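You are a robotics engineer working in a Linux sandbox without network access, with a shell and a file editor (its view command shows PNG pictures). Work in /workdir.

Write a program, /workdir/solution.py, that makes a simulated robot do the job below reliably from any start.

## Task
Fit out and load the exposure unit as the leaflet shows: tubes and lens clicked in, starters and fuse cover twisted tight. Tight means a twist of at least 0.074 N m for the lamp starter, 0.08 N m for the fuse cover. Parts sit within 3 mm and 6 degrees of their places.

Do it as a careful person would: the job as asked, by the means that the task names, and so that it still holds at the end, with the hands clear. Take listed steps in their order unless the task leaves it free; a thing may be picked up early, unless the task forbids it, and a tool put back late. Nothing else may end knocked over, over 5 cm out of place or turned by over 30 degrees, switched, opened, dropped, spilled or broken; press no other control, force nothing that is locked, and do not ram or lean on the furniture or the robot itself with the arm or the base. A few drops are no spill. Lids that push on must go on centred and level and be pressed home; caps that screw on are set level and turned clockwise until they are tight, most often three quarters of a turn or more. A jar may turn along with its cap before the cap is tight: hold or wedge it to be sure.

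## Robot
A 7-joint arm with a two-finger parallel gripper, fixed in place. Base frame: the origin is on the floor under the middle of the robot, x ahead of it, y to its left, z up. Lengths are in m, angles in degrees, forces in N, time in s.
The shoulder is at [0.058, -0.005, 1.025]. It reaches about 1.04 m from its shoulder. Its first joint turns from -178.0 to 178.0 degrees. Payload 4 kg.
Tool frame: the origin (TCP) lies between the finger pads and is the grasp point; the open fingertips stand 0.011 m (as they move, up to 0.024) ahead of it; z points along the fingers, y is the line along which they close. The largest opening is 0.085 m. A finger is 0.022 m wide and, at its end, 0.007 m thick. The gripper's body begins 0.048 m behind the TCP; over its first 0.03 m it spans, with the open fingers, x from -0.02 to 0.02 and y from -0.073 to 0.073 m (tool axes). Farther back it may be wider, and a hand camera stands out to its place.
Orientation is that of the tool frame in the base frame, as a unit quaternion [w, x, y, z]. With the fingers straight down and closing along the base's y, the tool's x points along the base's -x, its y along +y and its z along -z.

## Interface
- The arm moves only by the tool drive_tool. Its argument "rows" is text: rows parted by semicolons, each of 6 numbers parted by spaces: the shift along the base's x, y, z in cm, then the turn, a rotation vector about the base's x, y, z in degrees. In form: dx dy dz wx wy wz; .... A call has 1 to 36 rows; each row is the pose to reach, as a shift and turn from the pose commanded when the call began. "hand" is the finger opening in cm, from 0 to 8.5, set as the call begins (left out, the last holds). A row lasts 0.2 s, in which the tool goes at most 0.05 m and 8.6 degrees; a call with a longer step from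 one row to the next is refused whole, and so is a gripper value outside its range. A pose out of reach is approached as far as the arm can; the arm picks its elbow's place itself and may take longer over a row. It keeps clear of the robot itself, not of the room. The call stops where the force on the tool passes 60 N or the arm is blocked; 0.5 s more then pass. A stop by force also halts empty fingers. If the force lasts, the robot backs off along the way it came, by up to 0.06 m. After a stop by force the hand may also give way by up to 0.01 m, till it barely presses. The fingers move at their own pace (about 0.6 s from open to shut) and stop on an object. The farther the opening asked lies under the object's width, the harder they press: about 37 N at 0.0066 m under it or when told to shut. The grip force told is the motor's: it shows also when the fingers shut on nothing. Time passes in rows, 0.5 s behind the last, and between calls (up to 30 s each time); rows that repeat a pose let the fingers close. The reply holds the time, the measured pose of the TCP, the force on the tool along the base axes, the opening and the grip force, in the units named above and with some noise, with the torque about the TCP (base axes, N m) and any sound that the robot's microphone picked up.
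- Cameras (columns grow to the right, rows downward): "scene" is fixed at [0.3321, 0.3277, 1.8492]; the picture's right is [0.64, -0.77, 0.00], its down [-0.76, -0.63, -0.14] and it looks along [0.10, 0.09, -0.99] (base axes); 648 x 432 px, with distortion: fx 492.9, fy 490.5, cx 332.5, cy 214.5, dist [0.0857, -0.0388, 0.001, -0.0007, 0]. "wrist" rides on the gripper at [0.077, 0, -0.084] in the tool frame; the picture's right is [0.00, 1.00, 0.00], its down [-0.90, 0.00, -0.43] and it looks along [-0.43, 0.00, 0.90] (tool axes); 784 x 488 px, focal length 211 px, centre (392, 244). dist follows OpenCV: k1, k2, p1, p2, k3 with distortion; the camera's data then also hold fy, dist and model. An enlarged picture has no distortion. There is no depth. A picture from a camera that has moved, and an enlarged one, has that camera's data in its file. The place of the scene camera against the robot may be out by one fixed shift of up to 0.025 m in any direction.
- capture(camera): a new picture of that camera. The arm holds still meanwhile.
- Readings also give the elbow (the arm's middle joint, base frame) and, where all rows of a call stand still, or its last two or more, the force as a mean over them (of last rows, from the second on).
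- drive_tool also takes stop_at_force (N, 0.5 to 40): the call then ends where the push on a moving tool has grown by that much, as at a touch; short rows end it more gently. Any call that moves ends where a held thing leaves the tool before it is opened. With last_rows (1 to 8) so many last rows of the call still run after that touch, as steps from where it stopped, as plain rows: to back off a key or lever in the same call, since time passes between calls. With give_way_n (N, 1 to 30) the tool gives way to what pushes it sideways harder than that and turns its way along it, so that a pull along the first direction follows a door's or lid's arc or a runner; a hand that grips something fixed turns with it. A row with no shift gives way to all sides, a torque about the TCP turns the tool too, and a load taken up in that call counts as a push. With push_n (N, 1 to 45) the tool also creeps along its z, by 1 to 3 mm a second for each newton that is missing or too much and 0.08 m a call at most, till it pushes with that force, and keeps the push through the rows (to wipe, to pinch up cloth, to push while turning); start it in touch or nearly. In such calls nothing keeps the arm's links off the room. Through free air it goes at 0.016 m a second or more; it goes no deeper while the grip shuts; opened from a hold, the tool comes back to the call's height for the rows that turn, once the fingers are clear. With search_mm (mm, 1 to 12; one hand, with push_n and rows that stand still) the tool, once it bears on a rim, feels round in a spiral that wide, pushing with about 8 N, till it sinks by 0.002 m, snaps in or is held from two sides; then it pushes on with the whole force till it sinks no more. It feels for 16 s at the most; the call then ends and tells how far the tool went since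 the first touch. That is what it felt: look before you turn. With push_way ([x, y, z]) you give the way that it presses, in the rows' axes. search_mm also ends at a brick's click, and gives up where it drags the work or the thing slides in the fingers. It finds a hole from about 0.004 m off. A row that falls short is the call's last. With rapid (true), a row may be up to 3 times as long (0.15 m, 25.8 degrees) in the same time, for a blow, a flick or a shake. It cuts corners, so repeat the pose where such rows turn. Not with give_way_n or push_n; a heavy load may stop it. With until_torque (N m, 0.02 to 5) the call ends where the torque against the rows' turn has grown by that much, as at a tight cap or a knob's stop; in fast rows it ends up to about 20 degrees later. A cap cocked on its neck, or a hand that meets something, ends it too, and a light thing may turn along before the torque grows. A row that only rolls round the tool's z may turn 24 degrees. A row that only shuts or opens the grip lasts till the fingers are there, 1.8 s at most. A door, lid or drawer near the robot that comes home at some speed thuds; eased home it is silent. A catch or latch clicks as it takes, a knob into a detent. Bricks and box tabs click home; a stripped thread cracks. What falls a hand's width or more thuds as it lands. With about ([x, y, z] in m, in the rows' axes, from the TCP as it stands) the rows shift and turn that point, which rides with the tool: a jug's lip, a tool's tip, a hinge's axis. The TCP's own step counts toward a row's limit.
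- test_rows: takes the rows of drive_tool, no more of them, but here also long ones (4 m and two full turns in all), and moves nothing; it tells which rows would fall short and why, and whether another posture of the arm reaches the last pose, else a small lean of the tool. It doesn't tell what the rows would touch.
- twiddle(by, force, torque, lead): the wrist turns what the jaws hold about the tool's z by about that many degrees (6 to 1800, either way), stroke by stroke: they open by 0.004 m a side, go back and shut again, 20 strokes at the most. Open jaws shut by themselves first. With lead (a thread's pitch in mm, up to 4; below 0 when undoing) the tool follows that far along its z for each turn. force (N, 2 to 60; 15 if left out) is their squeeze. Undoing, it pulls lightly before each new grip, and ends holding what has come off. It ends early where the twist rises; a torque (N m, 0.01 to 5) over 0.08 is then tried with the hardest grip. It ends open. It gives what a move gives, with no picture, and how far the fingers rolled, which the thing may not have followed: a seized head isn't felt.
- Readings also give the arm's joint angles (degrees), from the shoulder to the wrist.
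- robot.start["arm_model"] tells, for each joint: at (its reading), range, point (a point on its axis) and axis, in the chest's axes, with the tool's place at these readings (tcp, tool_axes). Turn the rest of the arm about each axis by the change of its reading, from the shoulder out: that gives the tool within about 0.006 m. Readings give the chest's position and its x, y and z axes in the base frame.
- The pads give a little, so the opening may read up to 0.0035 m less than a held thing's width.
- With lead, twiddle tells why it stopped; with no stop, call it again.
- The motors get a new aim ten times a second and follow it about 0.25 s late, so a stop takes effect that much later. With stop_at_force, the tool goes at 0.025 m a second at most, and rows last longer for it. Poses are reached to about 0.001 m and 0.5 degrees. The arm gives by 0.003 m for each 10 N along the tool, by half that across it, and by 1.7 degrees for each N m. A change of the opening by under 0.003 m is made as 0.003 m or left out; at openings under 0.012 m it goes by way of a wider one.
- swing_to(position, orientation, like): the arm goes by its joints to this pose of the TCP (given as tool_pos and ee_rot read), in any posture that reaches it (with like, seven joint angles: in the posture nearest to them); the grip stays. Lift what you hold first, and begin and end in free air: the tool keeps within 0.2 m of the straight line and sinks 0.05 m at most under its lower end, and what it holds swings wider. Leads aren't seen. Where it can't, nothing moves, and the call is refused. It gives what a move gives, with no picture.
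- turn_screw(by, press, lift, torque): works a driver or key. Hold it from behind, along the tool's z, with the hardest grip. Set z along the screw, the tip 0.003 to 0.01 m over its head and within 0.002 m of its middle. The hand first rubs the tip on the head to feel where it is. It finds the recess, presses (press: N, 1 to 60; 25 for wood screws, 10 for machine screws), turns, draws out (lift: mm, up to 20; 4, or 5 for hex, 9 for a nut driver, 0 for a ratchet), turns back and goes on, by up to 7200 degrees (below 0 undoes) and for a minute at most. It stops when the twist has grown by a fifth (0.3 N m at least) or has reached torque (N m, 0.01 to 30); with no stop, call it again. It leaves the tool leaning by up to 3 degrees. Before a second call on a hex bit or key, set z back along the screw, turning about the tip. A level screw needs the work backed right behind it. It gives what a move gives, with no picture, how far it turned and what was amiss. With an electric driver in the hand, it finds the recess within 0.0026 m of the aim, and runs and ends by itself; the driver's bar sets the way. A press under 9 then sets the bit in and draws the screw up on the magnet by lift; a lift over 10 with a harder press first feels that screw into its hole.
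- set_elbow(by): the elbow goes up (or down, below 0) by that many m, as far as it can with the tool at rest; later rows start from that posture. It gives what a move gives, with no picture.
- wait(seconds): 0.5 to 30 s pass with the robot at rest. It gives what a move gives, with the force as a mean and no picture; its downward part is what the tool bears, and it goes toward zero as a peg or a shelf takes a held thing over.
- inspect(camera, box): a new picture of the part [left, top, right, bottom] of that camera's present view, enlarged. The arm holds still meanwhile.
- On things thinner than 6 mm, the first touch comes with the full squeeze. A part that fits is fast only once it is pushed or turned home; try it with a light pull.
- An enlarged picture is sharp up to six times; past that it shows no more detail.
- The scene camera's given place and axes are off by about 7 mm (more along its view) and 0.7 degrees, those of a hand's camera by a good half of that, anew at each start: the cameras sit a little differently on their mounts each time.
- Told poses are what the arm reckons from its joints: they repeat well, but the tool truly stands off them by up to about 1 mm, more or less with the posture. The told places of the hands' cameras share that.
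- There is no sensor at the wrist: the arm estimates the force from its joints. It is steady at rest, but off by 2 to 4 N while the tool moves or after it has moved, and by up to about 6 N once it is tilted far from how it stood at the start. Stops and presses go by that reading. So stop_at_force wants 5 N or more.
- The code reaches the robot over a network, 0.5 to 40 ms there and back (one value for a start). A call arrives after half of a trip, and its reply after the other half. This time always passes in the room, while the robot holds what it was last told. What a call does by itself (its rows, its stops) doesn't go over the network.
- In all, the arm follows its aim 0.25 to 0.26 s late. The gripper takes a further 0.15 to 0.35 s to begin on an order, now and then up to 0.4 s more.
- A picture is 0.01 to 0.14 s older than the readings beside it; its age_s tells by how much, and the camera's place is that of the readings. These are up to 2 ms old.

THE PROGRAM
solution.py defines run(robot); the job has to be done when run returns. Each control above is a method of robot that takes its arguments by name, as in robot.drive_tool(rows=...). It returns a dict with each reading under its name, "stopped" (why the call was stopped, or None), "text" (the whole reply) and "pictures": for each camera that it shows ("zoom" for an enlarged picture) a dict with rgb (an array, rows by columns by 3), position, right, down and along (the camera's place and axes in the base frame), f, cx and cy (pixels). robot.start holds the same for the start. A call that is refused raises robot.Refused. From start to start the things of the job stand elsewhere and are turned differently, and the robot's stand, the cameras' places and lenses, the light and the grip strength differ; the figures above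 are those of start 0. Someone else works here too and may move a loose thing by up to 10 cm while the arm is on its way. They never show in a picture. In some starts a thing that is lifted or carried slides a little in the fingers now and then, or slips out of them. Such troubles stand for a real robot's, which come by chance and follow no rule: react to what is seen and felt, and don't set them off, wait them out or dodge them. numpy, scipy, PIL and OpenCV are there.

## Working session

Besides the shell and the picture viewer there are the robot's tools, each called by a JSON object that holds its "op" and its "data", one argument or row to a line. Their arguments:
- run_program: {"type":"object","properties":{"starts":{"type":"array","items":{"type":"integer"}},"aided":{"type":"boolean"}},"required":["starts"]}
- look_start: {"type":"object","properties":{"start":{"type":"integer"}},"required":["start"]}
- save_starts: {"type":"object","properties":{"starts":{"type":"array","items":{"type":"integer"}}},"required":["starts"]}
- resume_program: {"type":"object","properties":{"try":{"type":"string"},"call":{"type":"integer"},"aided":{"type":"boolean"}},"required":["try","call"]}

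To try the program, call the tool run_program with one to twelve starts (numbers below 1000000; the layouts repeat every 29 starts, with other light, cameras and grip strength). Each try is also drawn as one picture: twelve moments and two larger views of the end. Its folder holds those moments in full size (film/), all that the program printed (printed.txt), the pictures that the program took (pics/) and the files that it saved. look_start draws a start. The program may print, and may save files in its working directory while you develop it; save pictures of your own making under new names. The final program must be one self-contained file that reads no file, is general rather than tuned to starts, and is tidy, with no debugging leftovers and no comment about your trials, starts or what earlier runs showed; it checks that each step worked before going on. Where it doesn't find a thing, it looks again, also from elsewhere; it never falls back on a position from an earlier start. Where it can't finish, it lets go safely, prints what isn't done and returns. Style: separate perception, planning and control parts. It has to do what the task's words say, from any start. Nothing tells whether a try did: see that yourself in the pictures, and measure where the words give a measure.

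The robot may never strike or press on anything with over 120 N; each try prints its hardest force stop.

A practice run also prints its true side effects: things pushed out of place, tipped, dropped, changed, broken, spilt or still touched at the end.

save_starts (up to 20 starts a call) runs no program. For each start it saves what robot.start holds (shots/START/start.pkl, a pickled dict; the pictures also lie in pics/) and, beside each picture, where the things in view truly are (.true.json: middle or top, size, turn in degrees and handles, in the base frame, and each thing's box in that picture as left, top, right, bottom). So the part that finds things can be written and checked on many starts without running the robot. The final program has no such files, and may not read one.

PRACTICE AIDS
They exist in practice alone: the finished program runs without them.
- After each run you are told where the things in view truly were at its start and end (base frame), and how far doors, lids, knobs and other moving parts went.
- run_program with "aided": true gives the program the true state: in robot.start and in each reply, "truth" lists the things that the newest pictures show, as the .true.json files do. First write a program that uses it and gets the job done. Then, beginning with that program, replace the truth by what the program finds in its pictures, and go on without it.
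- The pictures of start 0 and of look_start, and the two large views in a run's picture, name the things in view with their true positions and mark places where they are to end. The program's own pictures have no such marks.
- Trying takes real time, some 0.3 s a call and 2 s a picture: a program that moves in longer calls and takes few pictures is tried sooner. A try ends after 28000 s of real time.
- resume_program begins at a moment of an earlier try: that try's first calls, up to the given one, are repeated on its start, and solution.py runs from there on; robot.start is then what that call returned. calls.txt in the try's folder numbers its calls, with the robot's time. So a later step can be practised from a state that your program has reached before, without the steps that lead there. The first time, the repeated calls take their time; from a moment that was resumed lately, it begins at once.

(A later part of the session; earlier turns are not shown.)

View /workdir/tmp/m.png

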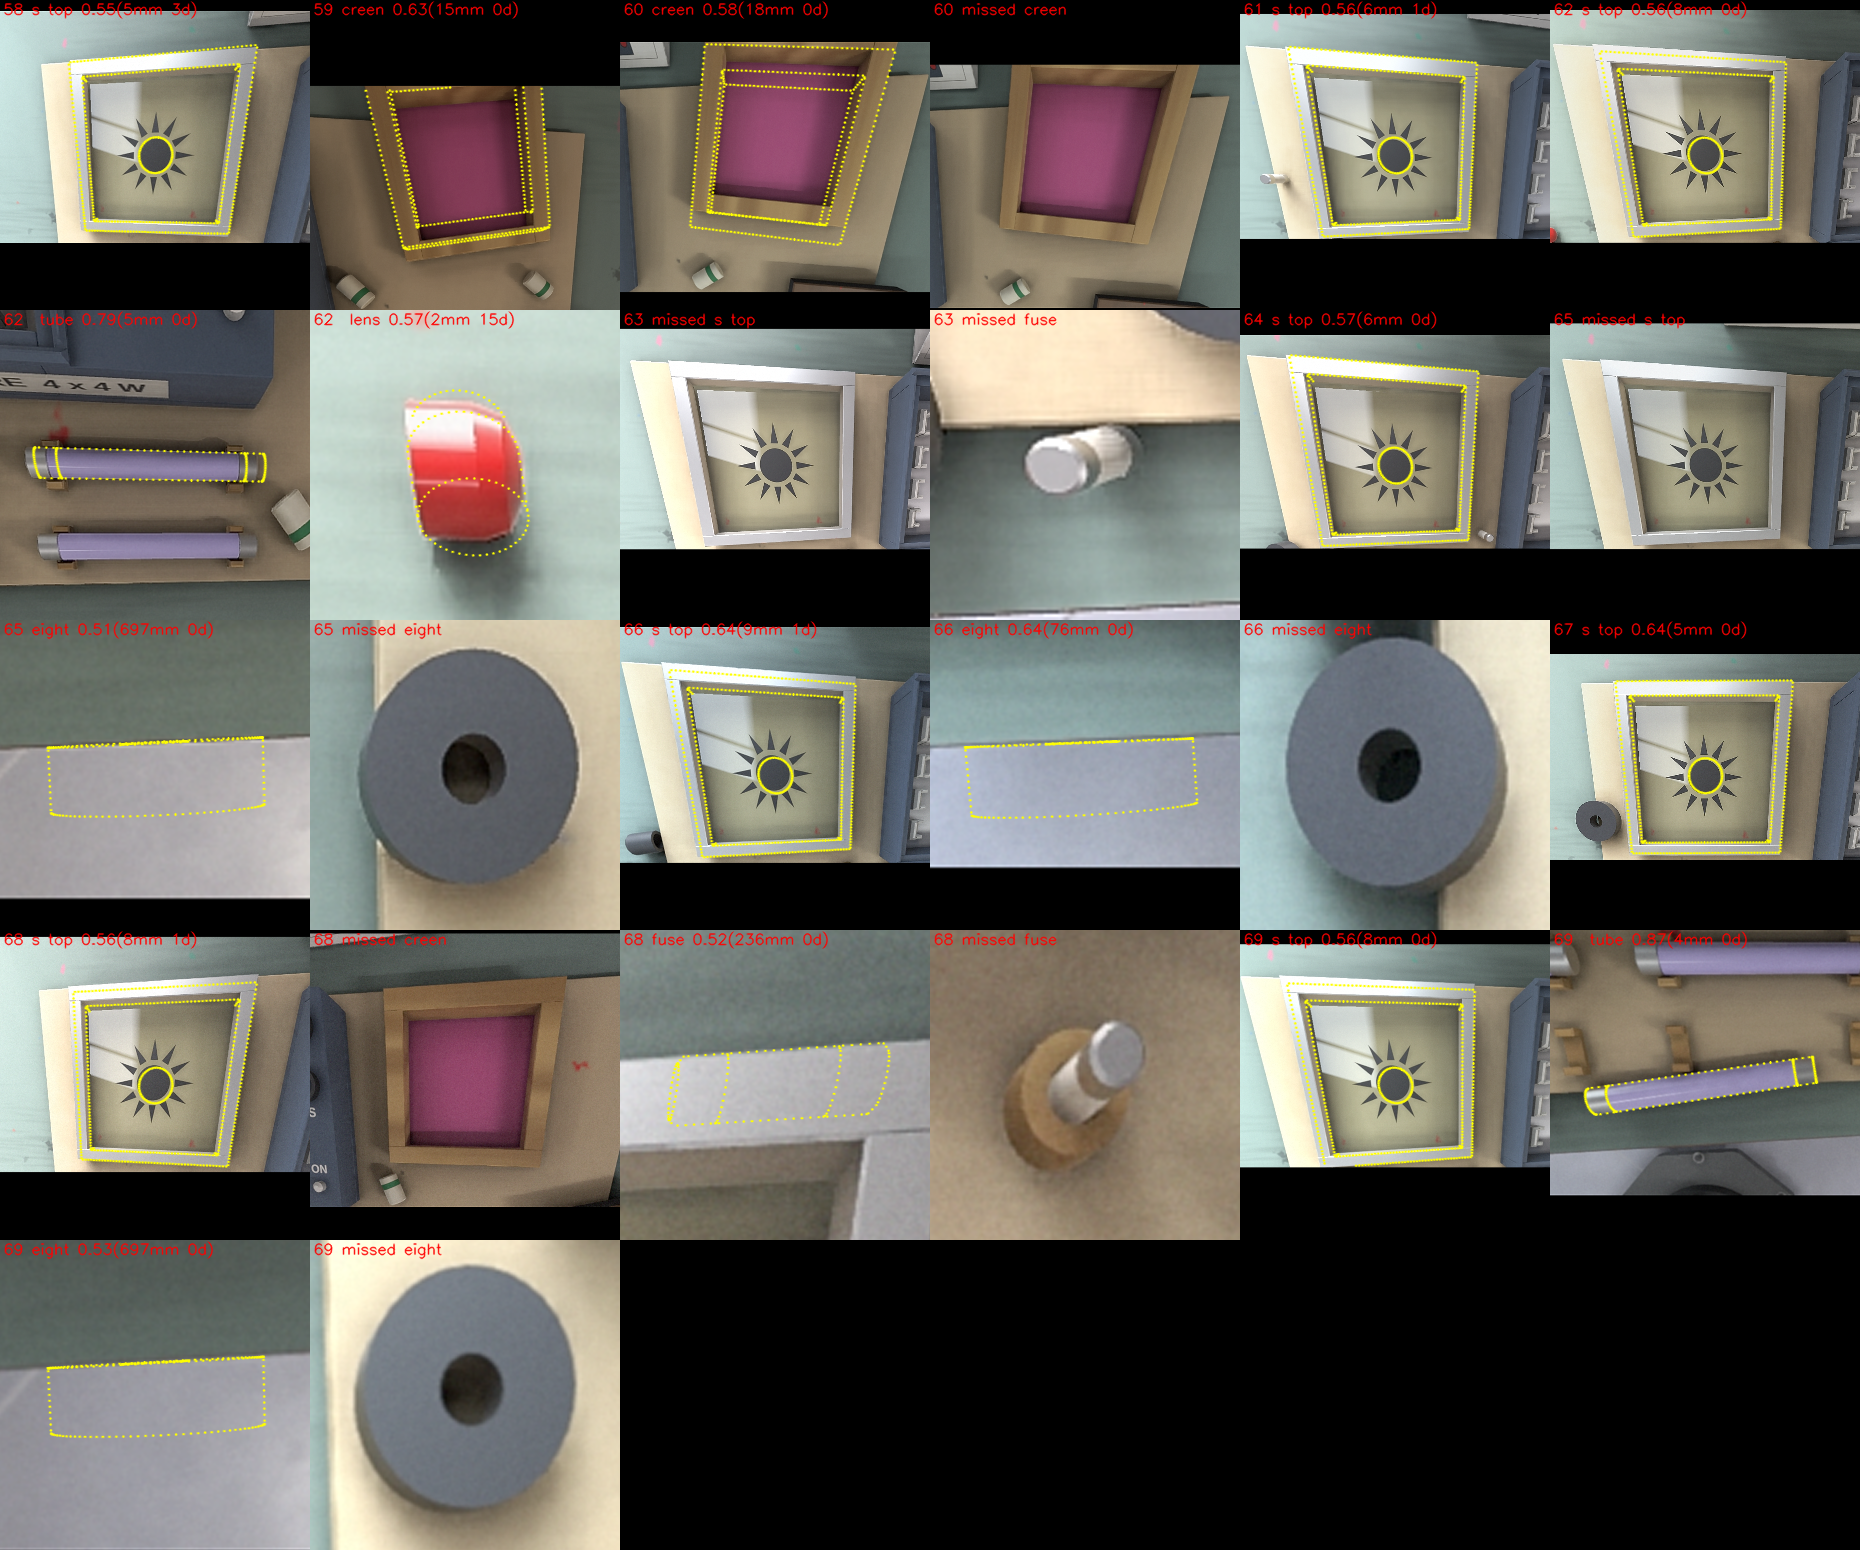

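```bash
cd /workdir; ls; wc -l src/* dev/*; cat src/a_geometry.py src/b_models.py
```

```text
dev
pics
runs
shots
solution.py
src
start0
tmp
   254 src/a_geometry.py
   165 src/b_models.py
   399 src/c_perception.py
   367 src/d_planning.py
   212 src/e_control.py
    14 src/f_handling.py
    48 dev/ba.py
     8 dev/build.py
    37 dev/dbg.py
    85 dev/ds.py
    29 dev/fake.py
    37 dev/fitdim.py
    57 dev/lib0.py
    67 dev/lib1.py
    31 dev/meas.py
    18 dev/p1.py
    23 dev/p2.py
    14 dev/p3.py
    20 dev/p4.py
    34 dev/p5.py
    36 dev/p6.py
    15 dev/p7.py
    10 dev/t1.py
    20 dev/t2.py
    26 dev/t3.py
    12 dev/t4.py
    24 dev/t5.py
    31 dev/t6.py
    10 dev/t7.py
    18 dev/t8.py
     7 dev/u1.py
    10 dev/u2.py
    28 dev/u3.py
    13 dev/u4.py
    19 dev/u5.py
    24 dev/u6.py
     5 dev/x1.py
  2227 total
"""Fits out and loads the UV exposure unit.

Lengths are in mm and angles in degrees; poses are 4 x 4 matrices in the robot's base frame.
The file has five parts: geometry, models, perception, planning and control.
"""
import cv2
import numpy as np
from scipy.spatial.transform import Rotation

# =====================================================================================
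# Geometry
# =====================================================================================

X, Y, Z = np.eye(3)


def shift(*vector):
    T = np.eye(4)
    T[:3, 3] = np.ravel(vector)
    return T


def spin(vector, about=(0, 0, 0)):
    """Turn by a rotation vector about a point."""
    T = np.eye(4)
    T[:3, :3] = Rotation.from_rotvec(np.radians(vector)).as_matrix()
    T[:3, 3] = about - T[:3, :3] @ about
    return T


def frame(x, y, z, origin):
    T = shift(origin)
    T[:3, :3] = Rotation.from_matrix(np.column_stack([x, y, z])).as_matrix()
    return T


def inverse(T):
    return np.linalg.inv(T)


def apply(T, points):
    return np.asarray(points) @ T[:3, :3].T + T[:3, 3]


def place(T):
    return T[:3, 3]


def dot(a, b):
    return np.einsum('...i,...i', a, b)


def length(vectors):
    return np.sqrt(dot(vectors, vectors))


def normed(vectors):
    return vectors / np.maximum(length(vectors), 1e-9)[..., None]


def heading(vector):
    return np.degrees(np.arctan2(vector[1], vector[0]))


def angle(a, b):
    return np.degrees(np.arccos(np.clip(normed(a) @ normed(b), -1, 1)))


def wrapped(degrees, period=360):
    return (degrees + period / 2) % period - period / 2


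def step_between(A, B):
    """Shift and rotation vector that lead from pose A to pose B."""
    turn = Rotation.from_matrix(B[:3, :3] @ A[:3, :3].T).as_rotvec()
    return np.r_[place(B) - place(A), np.degrees(turn)]


def stepped(T, step):
    return shift(step[:3]) @ spin(step[3:], place(T)) @ T


def aligning(a, b, about):
    """Shortest turn about a point that takes direction a to direction b."""
    return spin(normed(np.cross(a, b)) * angle(a, b), about)


def grid(*axes):
    return np.stack(np.meshgrid(*axes, indexing='ij'), -1).reshape(-1, len(axes))


def spaced(low, high, spacing):
    return np.linspace(low, high, int(np.ceil((high - low) / spacing - 1e-9)) + 1)


def ball(centre, radius):
    """Some points on a sphere."""
    return centre + radius * normed(grid(*[[-1, 0, 1]] * 3))


def inside(region, point):
    return all(low <= value <= high for (low, high), value in zip(region, point))


class Solid:
    """A box or an upright cylinder, for collisions and for what hides what."""

    def __init__(self, pose, half, is_round=False):
        self.pose, self.half, self.is_round = pose, np.array(half, float), is_round

    @staticmethod
    def box(x, y, z):
        low, high = np.sort([x, y, z]).T
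        return Solid(shift((low + high) / 2), (high - low) / 2)

    @staticmethod
    def post(radius, z, at=(0, 0)):
        return Solid(shift(*at, np.mean(z)), (radius, radius, (z[1] - z[0]) / 2), True)

    def moved(self, T):
        return Solid(T @ self.pose, self.half, self.is_round)

    def grown(self, margin):
        return Solid(self.pose, np.maximum(self.half + margin, 0.01), self.is_round)

    def local(self, points):
        return (points - place(self.pose)) @ self.pose[:3, :3]

    def distance(self, points):
        """Signed distance of points from the surface."""
        p = np.abs(self.local(points))
        x, y, z = p[..., 0] - self.half[0], p[..., 1] - self.half[1], p[..., 2] - self.half[2]
        if self.is_round:
            x, y = np.hypot(p[..., 0], p[..., 1]) - self.half[0], -1e3
        outside = np.sqrt(np.maximum(x, 0) ** 2 + np.maximum(y, 0) ** 2 + np.maximum(z, 0) ** 2)
        return outside + np.minimum(np.maximum(np.maximum(x, y), z), 0)

    def shell(self, spacing):
        """Points spread over the surface."""
        if self.is_round:
            rim = spaced(0, 2 * np.pi, spacing / self.half[0])[1:]
            r, a, z = np.vstack([grid(self.half[:1], rim, spaced(-self.half[2], self.half[2], spacing)),
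                                 grid(spaced(0, self.half[0], spacing)[:-1], rim[::2], self.half[2] * np.r_[-1, 1])]).T
            points = np.column_stack([r * np.cos(a), r * np.sin(a), z])
        else:
            points = grid(*(spaced(-h, h, spacing) for h in self.half))
            points = points[(np.abs(points) > self.half - 1e-6).any(1)]
        return apply(self.pose, points)


def moved(solids, T):
    return [solid.moved(T) for solid in solids]


def hidden(eye, points, solids):
    """Which of the points (one row each) have a solid between them and the eye."""
    if not (len(solids) and len(points)):
        return np.zeros(len(points), bool)
    poses, half = np.array([s.pose for s in solids]), np.array([s.half for s in solids])
    rays, centres = points - eye, poses[:, :3, 3] - eye
    distance = length(centres)
    near_ray = centres @ normed(rays).T > np.sqrt(np.maximum(distance ** 2 - length(half) ** 2, 0))[:, None]
    which, ray = np.nonzero(near_ray | (distance < length(half))[:, None])
    start = -np.einsum('si,sij->sj', centres, poses[:, :3, :3])[which]
    way, half = np.einsum('ni,nij->nj', rays[ray], poses[which, :3, :3]) + 1e-9, half[which]
    ends = (-half - start) / way, (half - start) / way
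    first, last = np.minimum(*ends).max(1), np.maximum(*ends).min(1)
    a, b = (way[:, :2] ** 2).sum(1), (way[:, :2] * start[:, :2]).sum(1)
    root = np.sqrt(np.maximum(b * b - a * ((start[:, :2] ** 2).sum(1) - half[:, 0] ** 2), 0))
    is_round = np.array([s.is_round for s in solids])[which]
    first = np.where(is_round, np.maximum(first, (-b - root) / a), first)
    last = np.where(is_round, np.minimum(last, (root - b) / a), last)
    return np.bincount(ray[(first < np.minimum(last - 1e-9, 1)) & (last > 0)], minlength=len(points)) > 0


def gap(points, solids):
    """Smallest distance between the points (last axis but one) and the solids."""
    result = np.full(points.shape[:-2], 1e3)
    for solid in solids:
        result = np.minimum(result, solid.distance(points).min(-1))
    return result


def sweep(profile, sides=48, at=(0, 0), stretch=(0, 0), spacing=2.0):
    """Samples a surface made by sweeping a profile round the z axis.

    A profile row is (half width, z, paint of the band up to the next row); it runs up the outside.
    Four sides give a box, widened by stretch. Returns edge rows (point, tangent times length,
    the two face normals, whether it shows between two visible faces) and patches (point, normal,
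    area, paint).
    """
    around = (np.arange(sides) - 0.5) * 2 * np.pi / sides
    corner = np.column_stack([np.cos(around), np.sin(around)]) / (np.cos(np.pi / 4) if sides == 4 else 1)
    rings = [np.column_stack([corner * (np.array(stretch) + row[0]) + at, np.full(sides, row[1])]) for row in profile]
    facing = np.column_stack([np.cos(around + np.pi / sides), np.sin(around + np.pi / sides)])
    normals = [normed(np.column_stack([facing * (b[1] - a[1]), np.full(sides, a[0] - b[0])]))
               for a, b in zip(profile, profile[1:])]
    edges, patches = [], []

    def add_edge(a, b, one, other, marked):
        count = max(1, round(length(b - a) / spacing))
        edges.extend(np.r_[a + (b - a) * (k + 0.5) / count, (b - a) / count, one, other, marked] for k in range(count))

    for k, normal in enumerate(normals):
        low, high = rings[k], rings[k + 1]
        low_next, high_next = np.roll(low, -1, 0), np.roll(high, -1, 0)
        for i in range(sides):
            if k > 0:
                marked = profile[k][2] != profile[k - 1][2] or normal[i] @ normals[k - 1][i] < 0.5
                add_edge(low[i], low_next[i], normal[i], normals[k - 1][i], marked)
            for index, ring, ring_next in ((0, low, low_next), (-1, high, high_next)):
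                if k == index % len(normals) and profile[index][0] > 0 and profile[index][2] != ANY:
                    add_edge(ring[i], ring_next[i], normal[i], normal[i], True)
            if abs(normal[i, 2]) < 0.9 and profile[k][2] != ANY:
                add_edge(low[i], high[i], normal[i], normal[i - 1], normal[i] @ normal[i - 1] < 0.5)
            rows = max(1, round(length(high[i] - low[i]) / spacing))
            for s in (np.arange(rows) + 0.5) / rows:
                a, b = low[i] + s * (high[i] - low[i]), low_next[i] + s * (high_next[i] - low_next[i])
                count = max(1, round(length(b - a) / spacing))
                area = length(b - a) / count * length(high[i] - low[i]) / rows
                patches.extend(np.r_[a + (b - a) * (j + 0.5) / count, normal[i], area, profile[k][2]]
                               for j in range(count))
    return np.array(edges), np.array(patches)


class Shape:
    """How a rigid thing looks (swept surfaces) and the room that it takes (solids)."""

    def __init__(self, surfaces, solids):
        self.edges, patches = (np.vstack(rows) for rows in zip(*surfaces))
        self.solids, self.radius = solids, length(self.edges[:, :3]).max()
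        self.cores = [solid.grown(-1.2) for solid in solids] if len(solids) > 1 else []
        self.levels = [(self.edges[:, :3] * self.edges[:, k:k + 3]).sum(1) for k in (6, 9)]
        patches = patches[patches[:, 7] != ANY]
        self.patches = patches[np.random.default_rng(0).choice(len(patches), 500, p=patches[:, 6] / patches[:, 6].sum())]
        self.patches[:, 6] = patches[:, 6].sum() / 500

    def outline(self, pose, eye):
        """Points and tangents of the edges that show from the eye."""
        eye, e = apply(inverse(pose), eye), self.edges
        one, other = (e[:, k:k + 3] @ eye > level for k, level in zip((6, 9), self.levels))
        e = e[(one != other) | (one & (e[:, 12] > 0))]
        e = e[~hidden(eye, e[:, :3], self.cores)]
        return apply(pose, e[:, :3]), e[:, 3:6] @ pose[:3, :3].T

    def skin(self, pose, eye):
        """Points, apparent areas and paints of the patches that show from the eye."""
        eye, p = apply(inverse(pose), eye), self.patches
        facing = (normed(eye - p[:, :3]) * p[:, 3:6]).sum(1)
        keep = facing > 0.15
        keep[keep] = ~hidden(eye, p[keep, :3], self.cores)
        return apply(pose, p[keep, :3]), (facing * p[:, 6])[keep], p[keep, 7].astype(int)


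# =====================================================================================
# Models. The bench frame has its origin in the middle of the lamp well, level with the board's top;
# x runs toward the control panel and y toward the leaflet.
# =====================================================================================

ANY, CREAM, GREEN, VIOLET, RED, PINK, BROWN, WOOD, DARK, METAL, WHITE, BLUE, PLY, BAIZE = range(14)

# Each paint's log red/green, log blue/green and log brightness in white light, then their spreads.
PAINTS = np.array([[0, 0, 0, 1, 1, 2],
                   [0.05, -0.135, 0.3, 0.035, 0.04, 0.4], [-0.55, -0.41, -0.5, 0.2, 0.12, 0.45],
                   [0.07, 0.25, 0.2, 0.05, 0.07, 0.5], [1.1, -0.08, -0.4, 0.45, 0.16, 0.6],
                   [0.81, 0.4, -0.35, 0.15, 0.11, 0.5], [0.25, -0.22, -0.46, 0.05, 0.06, 0.35],
                   [0.27, -0.43, -0.2, 0.08, 0.08, 0.5], [0, 0.01, -0.75, 0.05, 0.07, 0.45],
                   [0.03, -0.05, 0, 0.06, 0.1, 0.7], [0.01, -0.03, 0.4, 0.04, 0.055, 0.35],
                   [-0.1, 0.14, -0.6, 0.04, 0.05, 0.45], [0.13, -0.22, 0, 0.035, 0.04, 0.6],
                   [-0.11, -0.07, -0.1, 0.03, 0.035, 0.6]], np.float32)

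SOCKETS = [(181, 75), (131, 75), (181, 25), (131, 25)]
POST, STUB, HOLDER = (136, -50), (185, -75), (-153.5, -120.4)
CLIP_ROWS = [60, 20, -20, -60]
TABLE, WELL, PANEL = -12, 7, 48
BOARD_X, BOARD_Y = (-398.5, 501.5), (-210, 120)


def square_frame(outer, inner, z):
    return [Solid.box(*sides, z) for s in (-1, 1)
            for sides in [((-outer, outer), (s * inner, s * outer)), ((s * inner, s * outer), (-outer, outer))]]


def unit_shape():
    body = sweep([(104, 2.5, BLUE), (104, PANEL, BLUE), (60, PANEL, ANY)], 4, (51, 0), (51, 0), 4)
    surfaces = [[rows[(rows[:, 0] > 108) | (rows[:, 2] < 40)] for rows in body],
                sweep([(104, PANEL, ANY), (104, 52, BLUE), (101.3, 54.4, BLUE), (100, 54.4, BLUE), (98.2, 52, BLUE),
                       (98.2, PANEL, BLUE), (90, PANEL, BLUE), (90, WELL, METAL), (0, WELL, METAL)], 4, spacing=4),
                sweep([(9, PANEL, DARK), (9, 72.2, DARK), (5.25, 72.2, DARK)], 32, POST),
                sweep([(5.5, PANEL, WHITE), (5.5, 55.2, WHITE), (0, 55.2, WHITE)], 24, STUB)]
    surfaces += [sweep([(15, PANEL, DARK), (15, 56.2, DARK), (11.25, 56.2, DARK)], 32, at) for at in SOCKETS]
    solids = square_frame(104, 90, (0, PANEL)) + square_frame(104, 98, (PANEL - 4, 54.4))
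    solids += [Solid.box((100, 206), (-104, 104), (0, PANEL)), Solid.box((-95, 95), (-95, 95), (0, WELL)),
               Solid.post(9, (40, 72.2), POST), Solid.post(5.5, (40, 57), STUB)]
    solids += [Solid.post(15, (40, 56.2), at) for at in SOCKETS]
    solids += [Solid.box((side * 56, side * 77), (-73, 73), (0, 28)) for side in (-1, 1)]
    solids += [Solid.box((side * 69, side * 77), (-73, 73), (0, 36)) for side in (-1, 1)]
    return Shape(surfaces, solids)


def board_shape():
    middle, half = np.mean([BOARD_X, BOARD_Y], 1), np.ptp([BOARD_X, BOARD_Y], axis=1) / 2
    surfaces = [sweep([(100, TABLE, PLY), (100, 0, PLY), (0, 0, PLY)], 4, middle, half - 100, 10),
                sweep([(11, 0, WOOD), (11, 14, WOOD), (5.7, 14, WOOD)], 32, HOLDER)]
    solids = [Solid.box(BOARD_X, BOARD_Y, (TABLE - 5, 0)), Solid.post(11, (-5, 14), HOLDER)]
    solids += [Solid.box((x - 4.5, x + 4.5), (y + side * 8, y + side * 14), (-5, 12))
               for x in (-88, 22, 82, 192) for y in (-140, -187) for side in (-1, 1)]
    return Shape(surfaces, solids)


UNIT, BOARD = unit_shape(), board_shape()
TABLE_TOP = Solid.box((-600, 900), (-265, 700), (-60, TABLE))
KEEP_OUT = [Solid(shift(65, 122, 0) @ spin(-29 * X) @ shift(0, 50, 150), (270, 50, 170)),
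            Solid.box((620, 900), (-265, 700), (-60, 70))]


class Kind:
    """A sort of loose part. Its z axis points up when it is fitted; a tube's runs along the tube."""

    def __init__(self, name, count, keys, profile, sides=48, extra=(), solids=None):
        self.name, self.count, self.keys, self.square = name, count, keys, sides == 4
        self.radius, self.half = max(row[0] for row in profile), -min(row[1] for row in profile)
        self.shape = Shape([sweep(profile, sides, spacing=4 if self.half > 20 or self.square else 1.5), *extra],
                           solids or [Solid.post(self.radius, (-self.half, self.half))])


def tray(outer, inner, half, floor):
    return square_frame(outer, inner, (-half, half)) + [Solid.box((-outer, outer), (-outer, outer), (-half, floor))]


TUBE = Kind('lamp tube', 4, [VIOLET], [(0, -67.7, METAL), (7.9, -67.7, METAL), (7.9, -55.7, VIOLET),
                                     (7.9, 55.7, METAL), (7.9, 67.7, METAL), (0, 67.7, METAL)])
STARTER = Kind('starter', 4, [GREEN, GREEN, CREAM], [(0, -17, CREAM), (9.5, -17, CREAM), (10.7, -15.7, CREAM), (10.7, 3.1, GREEN),
                                     (10.7, 9.9, CREAM), (10.7, 15.9, CREAM), (9.6, 17, CREAM), (0, 17, CREAM)])
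FUSE = Kind('fuse', 1, [WHITE], [(0, -19, WHITE), (4.2, -19, METAL), (5.1, -18, METAL), (5.1, -10.1, WHITE),
                               (5.1, 10.1, METAL), (5.1, 18, METAL), (4.2, 19, WHITE), (0, 19, WHITE)], 32)
LENS = Kind('pilot lens', 1, [RED], [(0, -10, RED), (10.5, -10, RED), (10.5, 2, ANY), (9, 7, RED), (0, 10, RED)])
COVER = Kind('fuse cover', 1, [DARK], [(9.7, -15, DARK), (13.9, -15, DARK), (13.9, 13, ANY), (12.1, 15, DARK),
                                     (0, 15, DARK)], 12)
GLASS = Kind('glass top', 1, [WHITE], [(83, -8.5, ANY), (97, -8.5, WHITE), (97, 8.5, WHITE), (83, 8.5, WHITE),
                                     (83, -7, WHITE)], 4, [sweep([(21, -5.5, DARK), (0, -5.5, DARK)], 32)],
             tray(97, 83, 8.5, -5.3))
SCREEN = Kind('screen', 1, [PINK], [(0, -13, WOOD), (80, -13, WOOD), (80, 13, WOOD), (62, 13, WOOD), (62, -10.5, PINK),
                                  (0, -10.5, PINK)], 4, solids=tray(80, 62, 13, -11))
PAD = Kind('pressure pad', 1, [BROWN], [(0, -37, DARK), (58.7, -37, DARK), (58.7, -15.7, BROWN), (59, -9.2, BROWN),
                                      (0, -9.2, BROWN)], 4,
           [sweep([(7, -9.2, ANY), (7, -9, METAL), (7, 34.8, METAL), (0, 37.5, METAL)], 24)],
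           [Solid.box((-59, 59), (-59, 59), (-37, -9.2)), Solid.post(7, (-20, 37))])
RING = Kind('ring weight', 2, [DARK], [(7.85, -8, DARK), (26, -8, DARK), (26, 8, DARK), (7.85, 8, DARK)])
BLANK = Kind('anything', 0, [], [(0, 0, DARK), (1, 0, DARK), (1, 1, DARK)], solids=[Solid.box(*((-600, 700), (-300, 150), (0, 130)))])
KINDS = [GLASS, SCREEN, PAD, TUBE, RING, STARTER, LENS, COVER, FUSE]
REVERSIBLE = (TUBE, FUSE, RING)


def resting_turns(kind):
    """The ways in which a part may lie about, as turns in the bench frame."""
    def round_about(tilts, count, span=360):
        return [spin(Z * a) @ spin(Y * tilt) for tilt in tilts for a in np.arange(count) * span / count]

    if kind.square:
        level = round_about([0], 18, 90)
        return level + ([T @ spin(way * 10) for T in level[::2] for way in (X, -X, Y, -Y)] if kind is PAD else [])
    if kind is TUBE:
        return round_about([90], 45, 180)
    if kind is RING:
        return [np.eye(4)] + round_about([22], 8) + round_about([90], 8, 180)
    if kind is FUSE:
        return [np.eye(4)] + round_about([90], 12, 180) + round_about([68], 12)
    return round_about([0] if kind is LENS else [0, 180], 1) + round_about([90], 24) + round_about([65, 115], 12)


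def ground(points):
    """Height of the broad surface under points of the bench frame."""
    x, y = points[..., 0], points[..., 1]
    on_board = (x > BOARD_X[0]) & (x < BOARD_X[1]) & (y > BOARD_Y[0]) & (y < BOARD_Y[1])
    on_unit = (np.abs(x - 51) < 155) & (np.abs(y) < 104)
    in_well = (np.abs(x) < 90) & (np.abs(y) < 90)
    return np.where(in_well, WELL, np.where(on_unit, PANEL, np.where(on_board, 0, TABLE)))


class Thing:
    """A loose part, and where it is believed to be."""

    def __init__(self, kind, pose, score=1.0):
        self.kind, self.pose, self.score, self.fitted = kind, pose, score, False

    @property
    def solids(self):
        return moved(self.kind.shape.solids, self.pose)


def finger_lead(opening):
    """How much farther the finger tips stand out than when the hand is wide open."""
    return np.sqrt(57.5 ** 2 - (37 - (85 - opening) / 2) ** 2) - 44


def link(a, b, half_width, half_thickness):
    """A bar in the hand's y-z plane from a to b."""
    a, b = np.r_[0, a], np.r_[0, b]
    along = normed(b - a)
    return Solid(frame(X, np.cross(along, X), along, (a + b) / 2), (half_width, half_thickness, length(b - a) / 2))


def finger_solids(opening):
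    half, lead, solids = opening / 2, finger_lead(opening), []
    for s in (-1, 1):
        solids += [Solid.box((-11, 11), (s * half, s * (half + 7)), (lead - 26.5, lead + 11)),
                   link((s * (half + 9), lead + 3), (s * (half + 13), lead - 28), 7, 4),
                   link((s * (half + 10), lead - 31), (s * (half + 31), lead - 38), 13.5, 8),
                   link((s * (half + 7), lead - 40), (s * 13, -78), 19.5, 6),
                   link((s * (half + 26), lead - 38), (s * (61 - (85 - opening) * 0.1), -87 + (85 - opening) * 0.26), 13.5, 6)]
    return solids


HAND_BODY = [Solid.box((-37.5, 37.5), (-43, 43), (-150, -65)), Solid.box((-14, 14), (-68, 68), (-96, -66)),
             Solid.box((-62, -35), (-30, 30), (-145, -98)), Solid.box((35, 80), (-46, 46), (-170, -135)),
             Solid.box((62, 102), (-23, 23), (-135, -76)), Solid.post(47, (-350, -150))]
```

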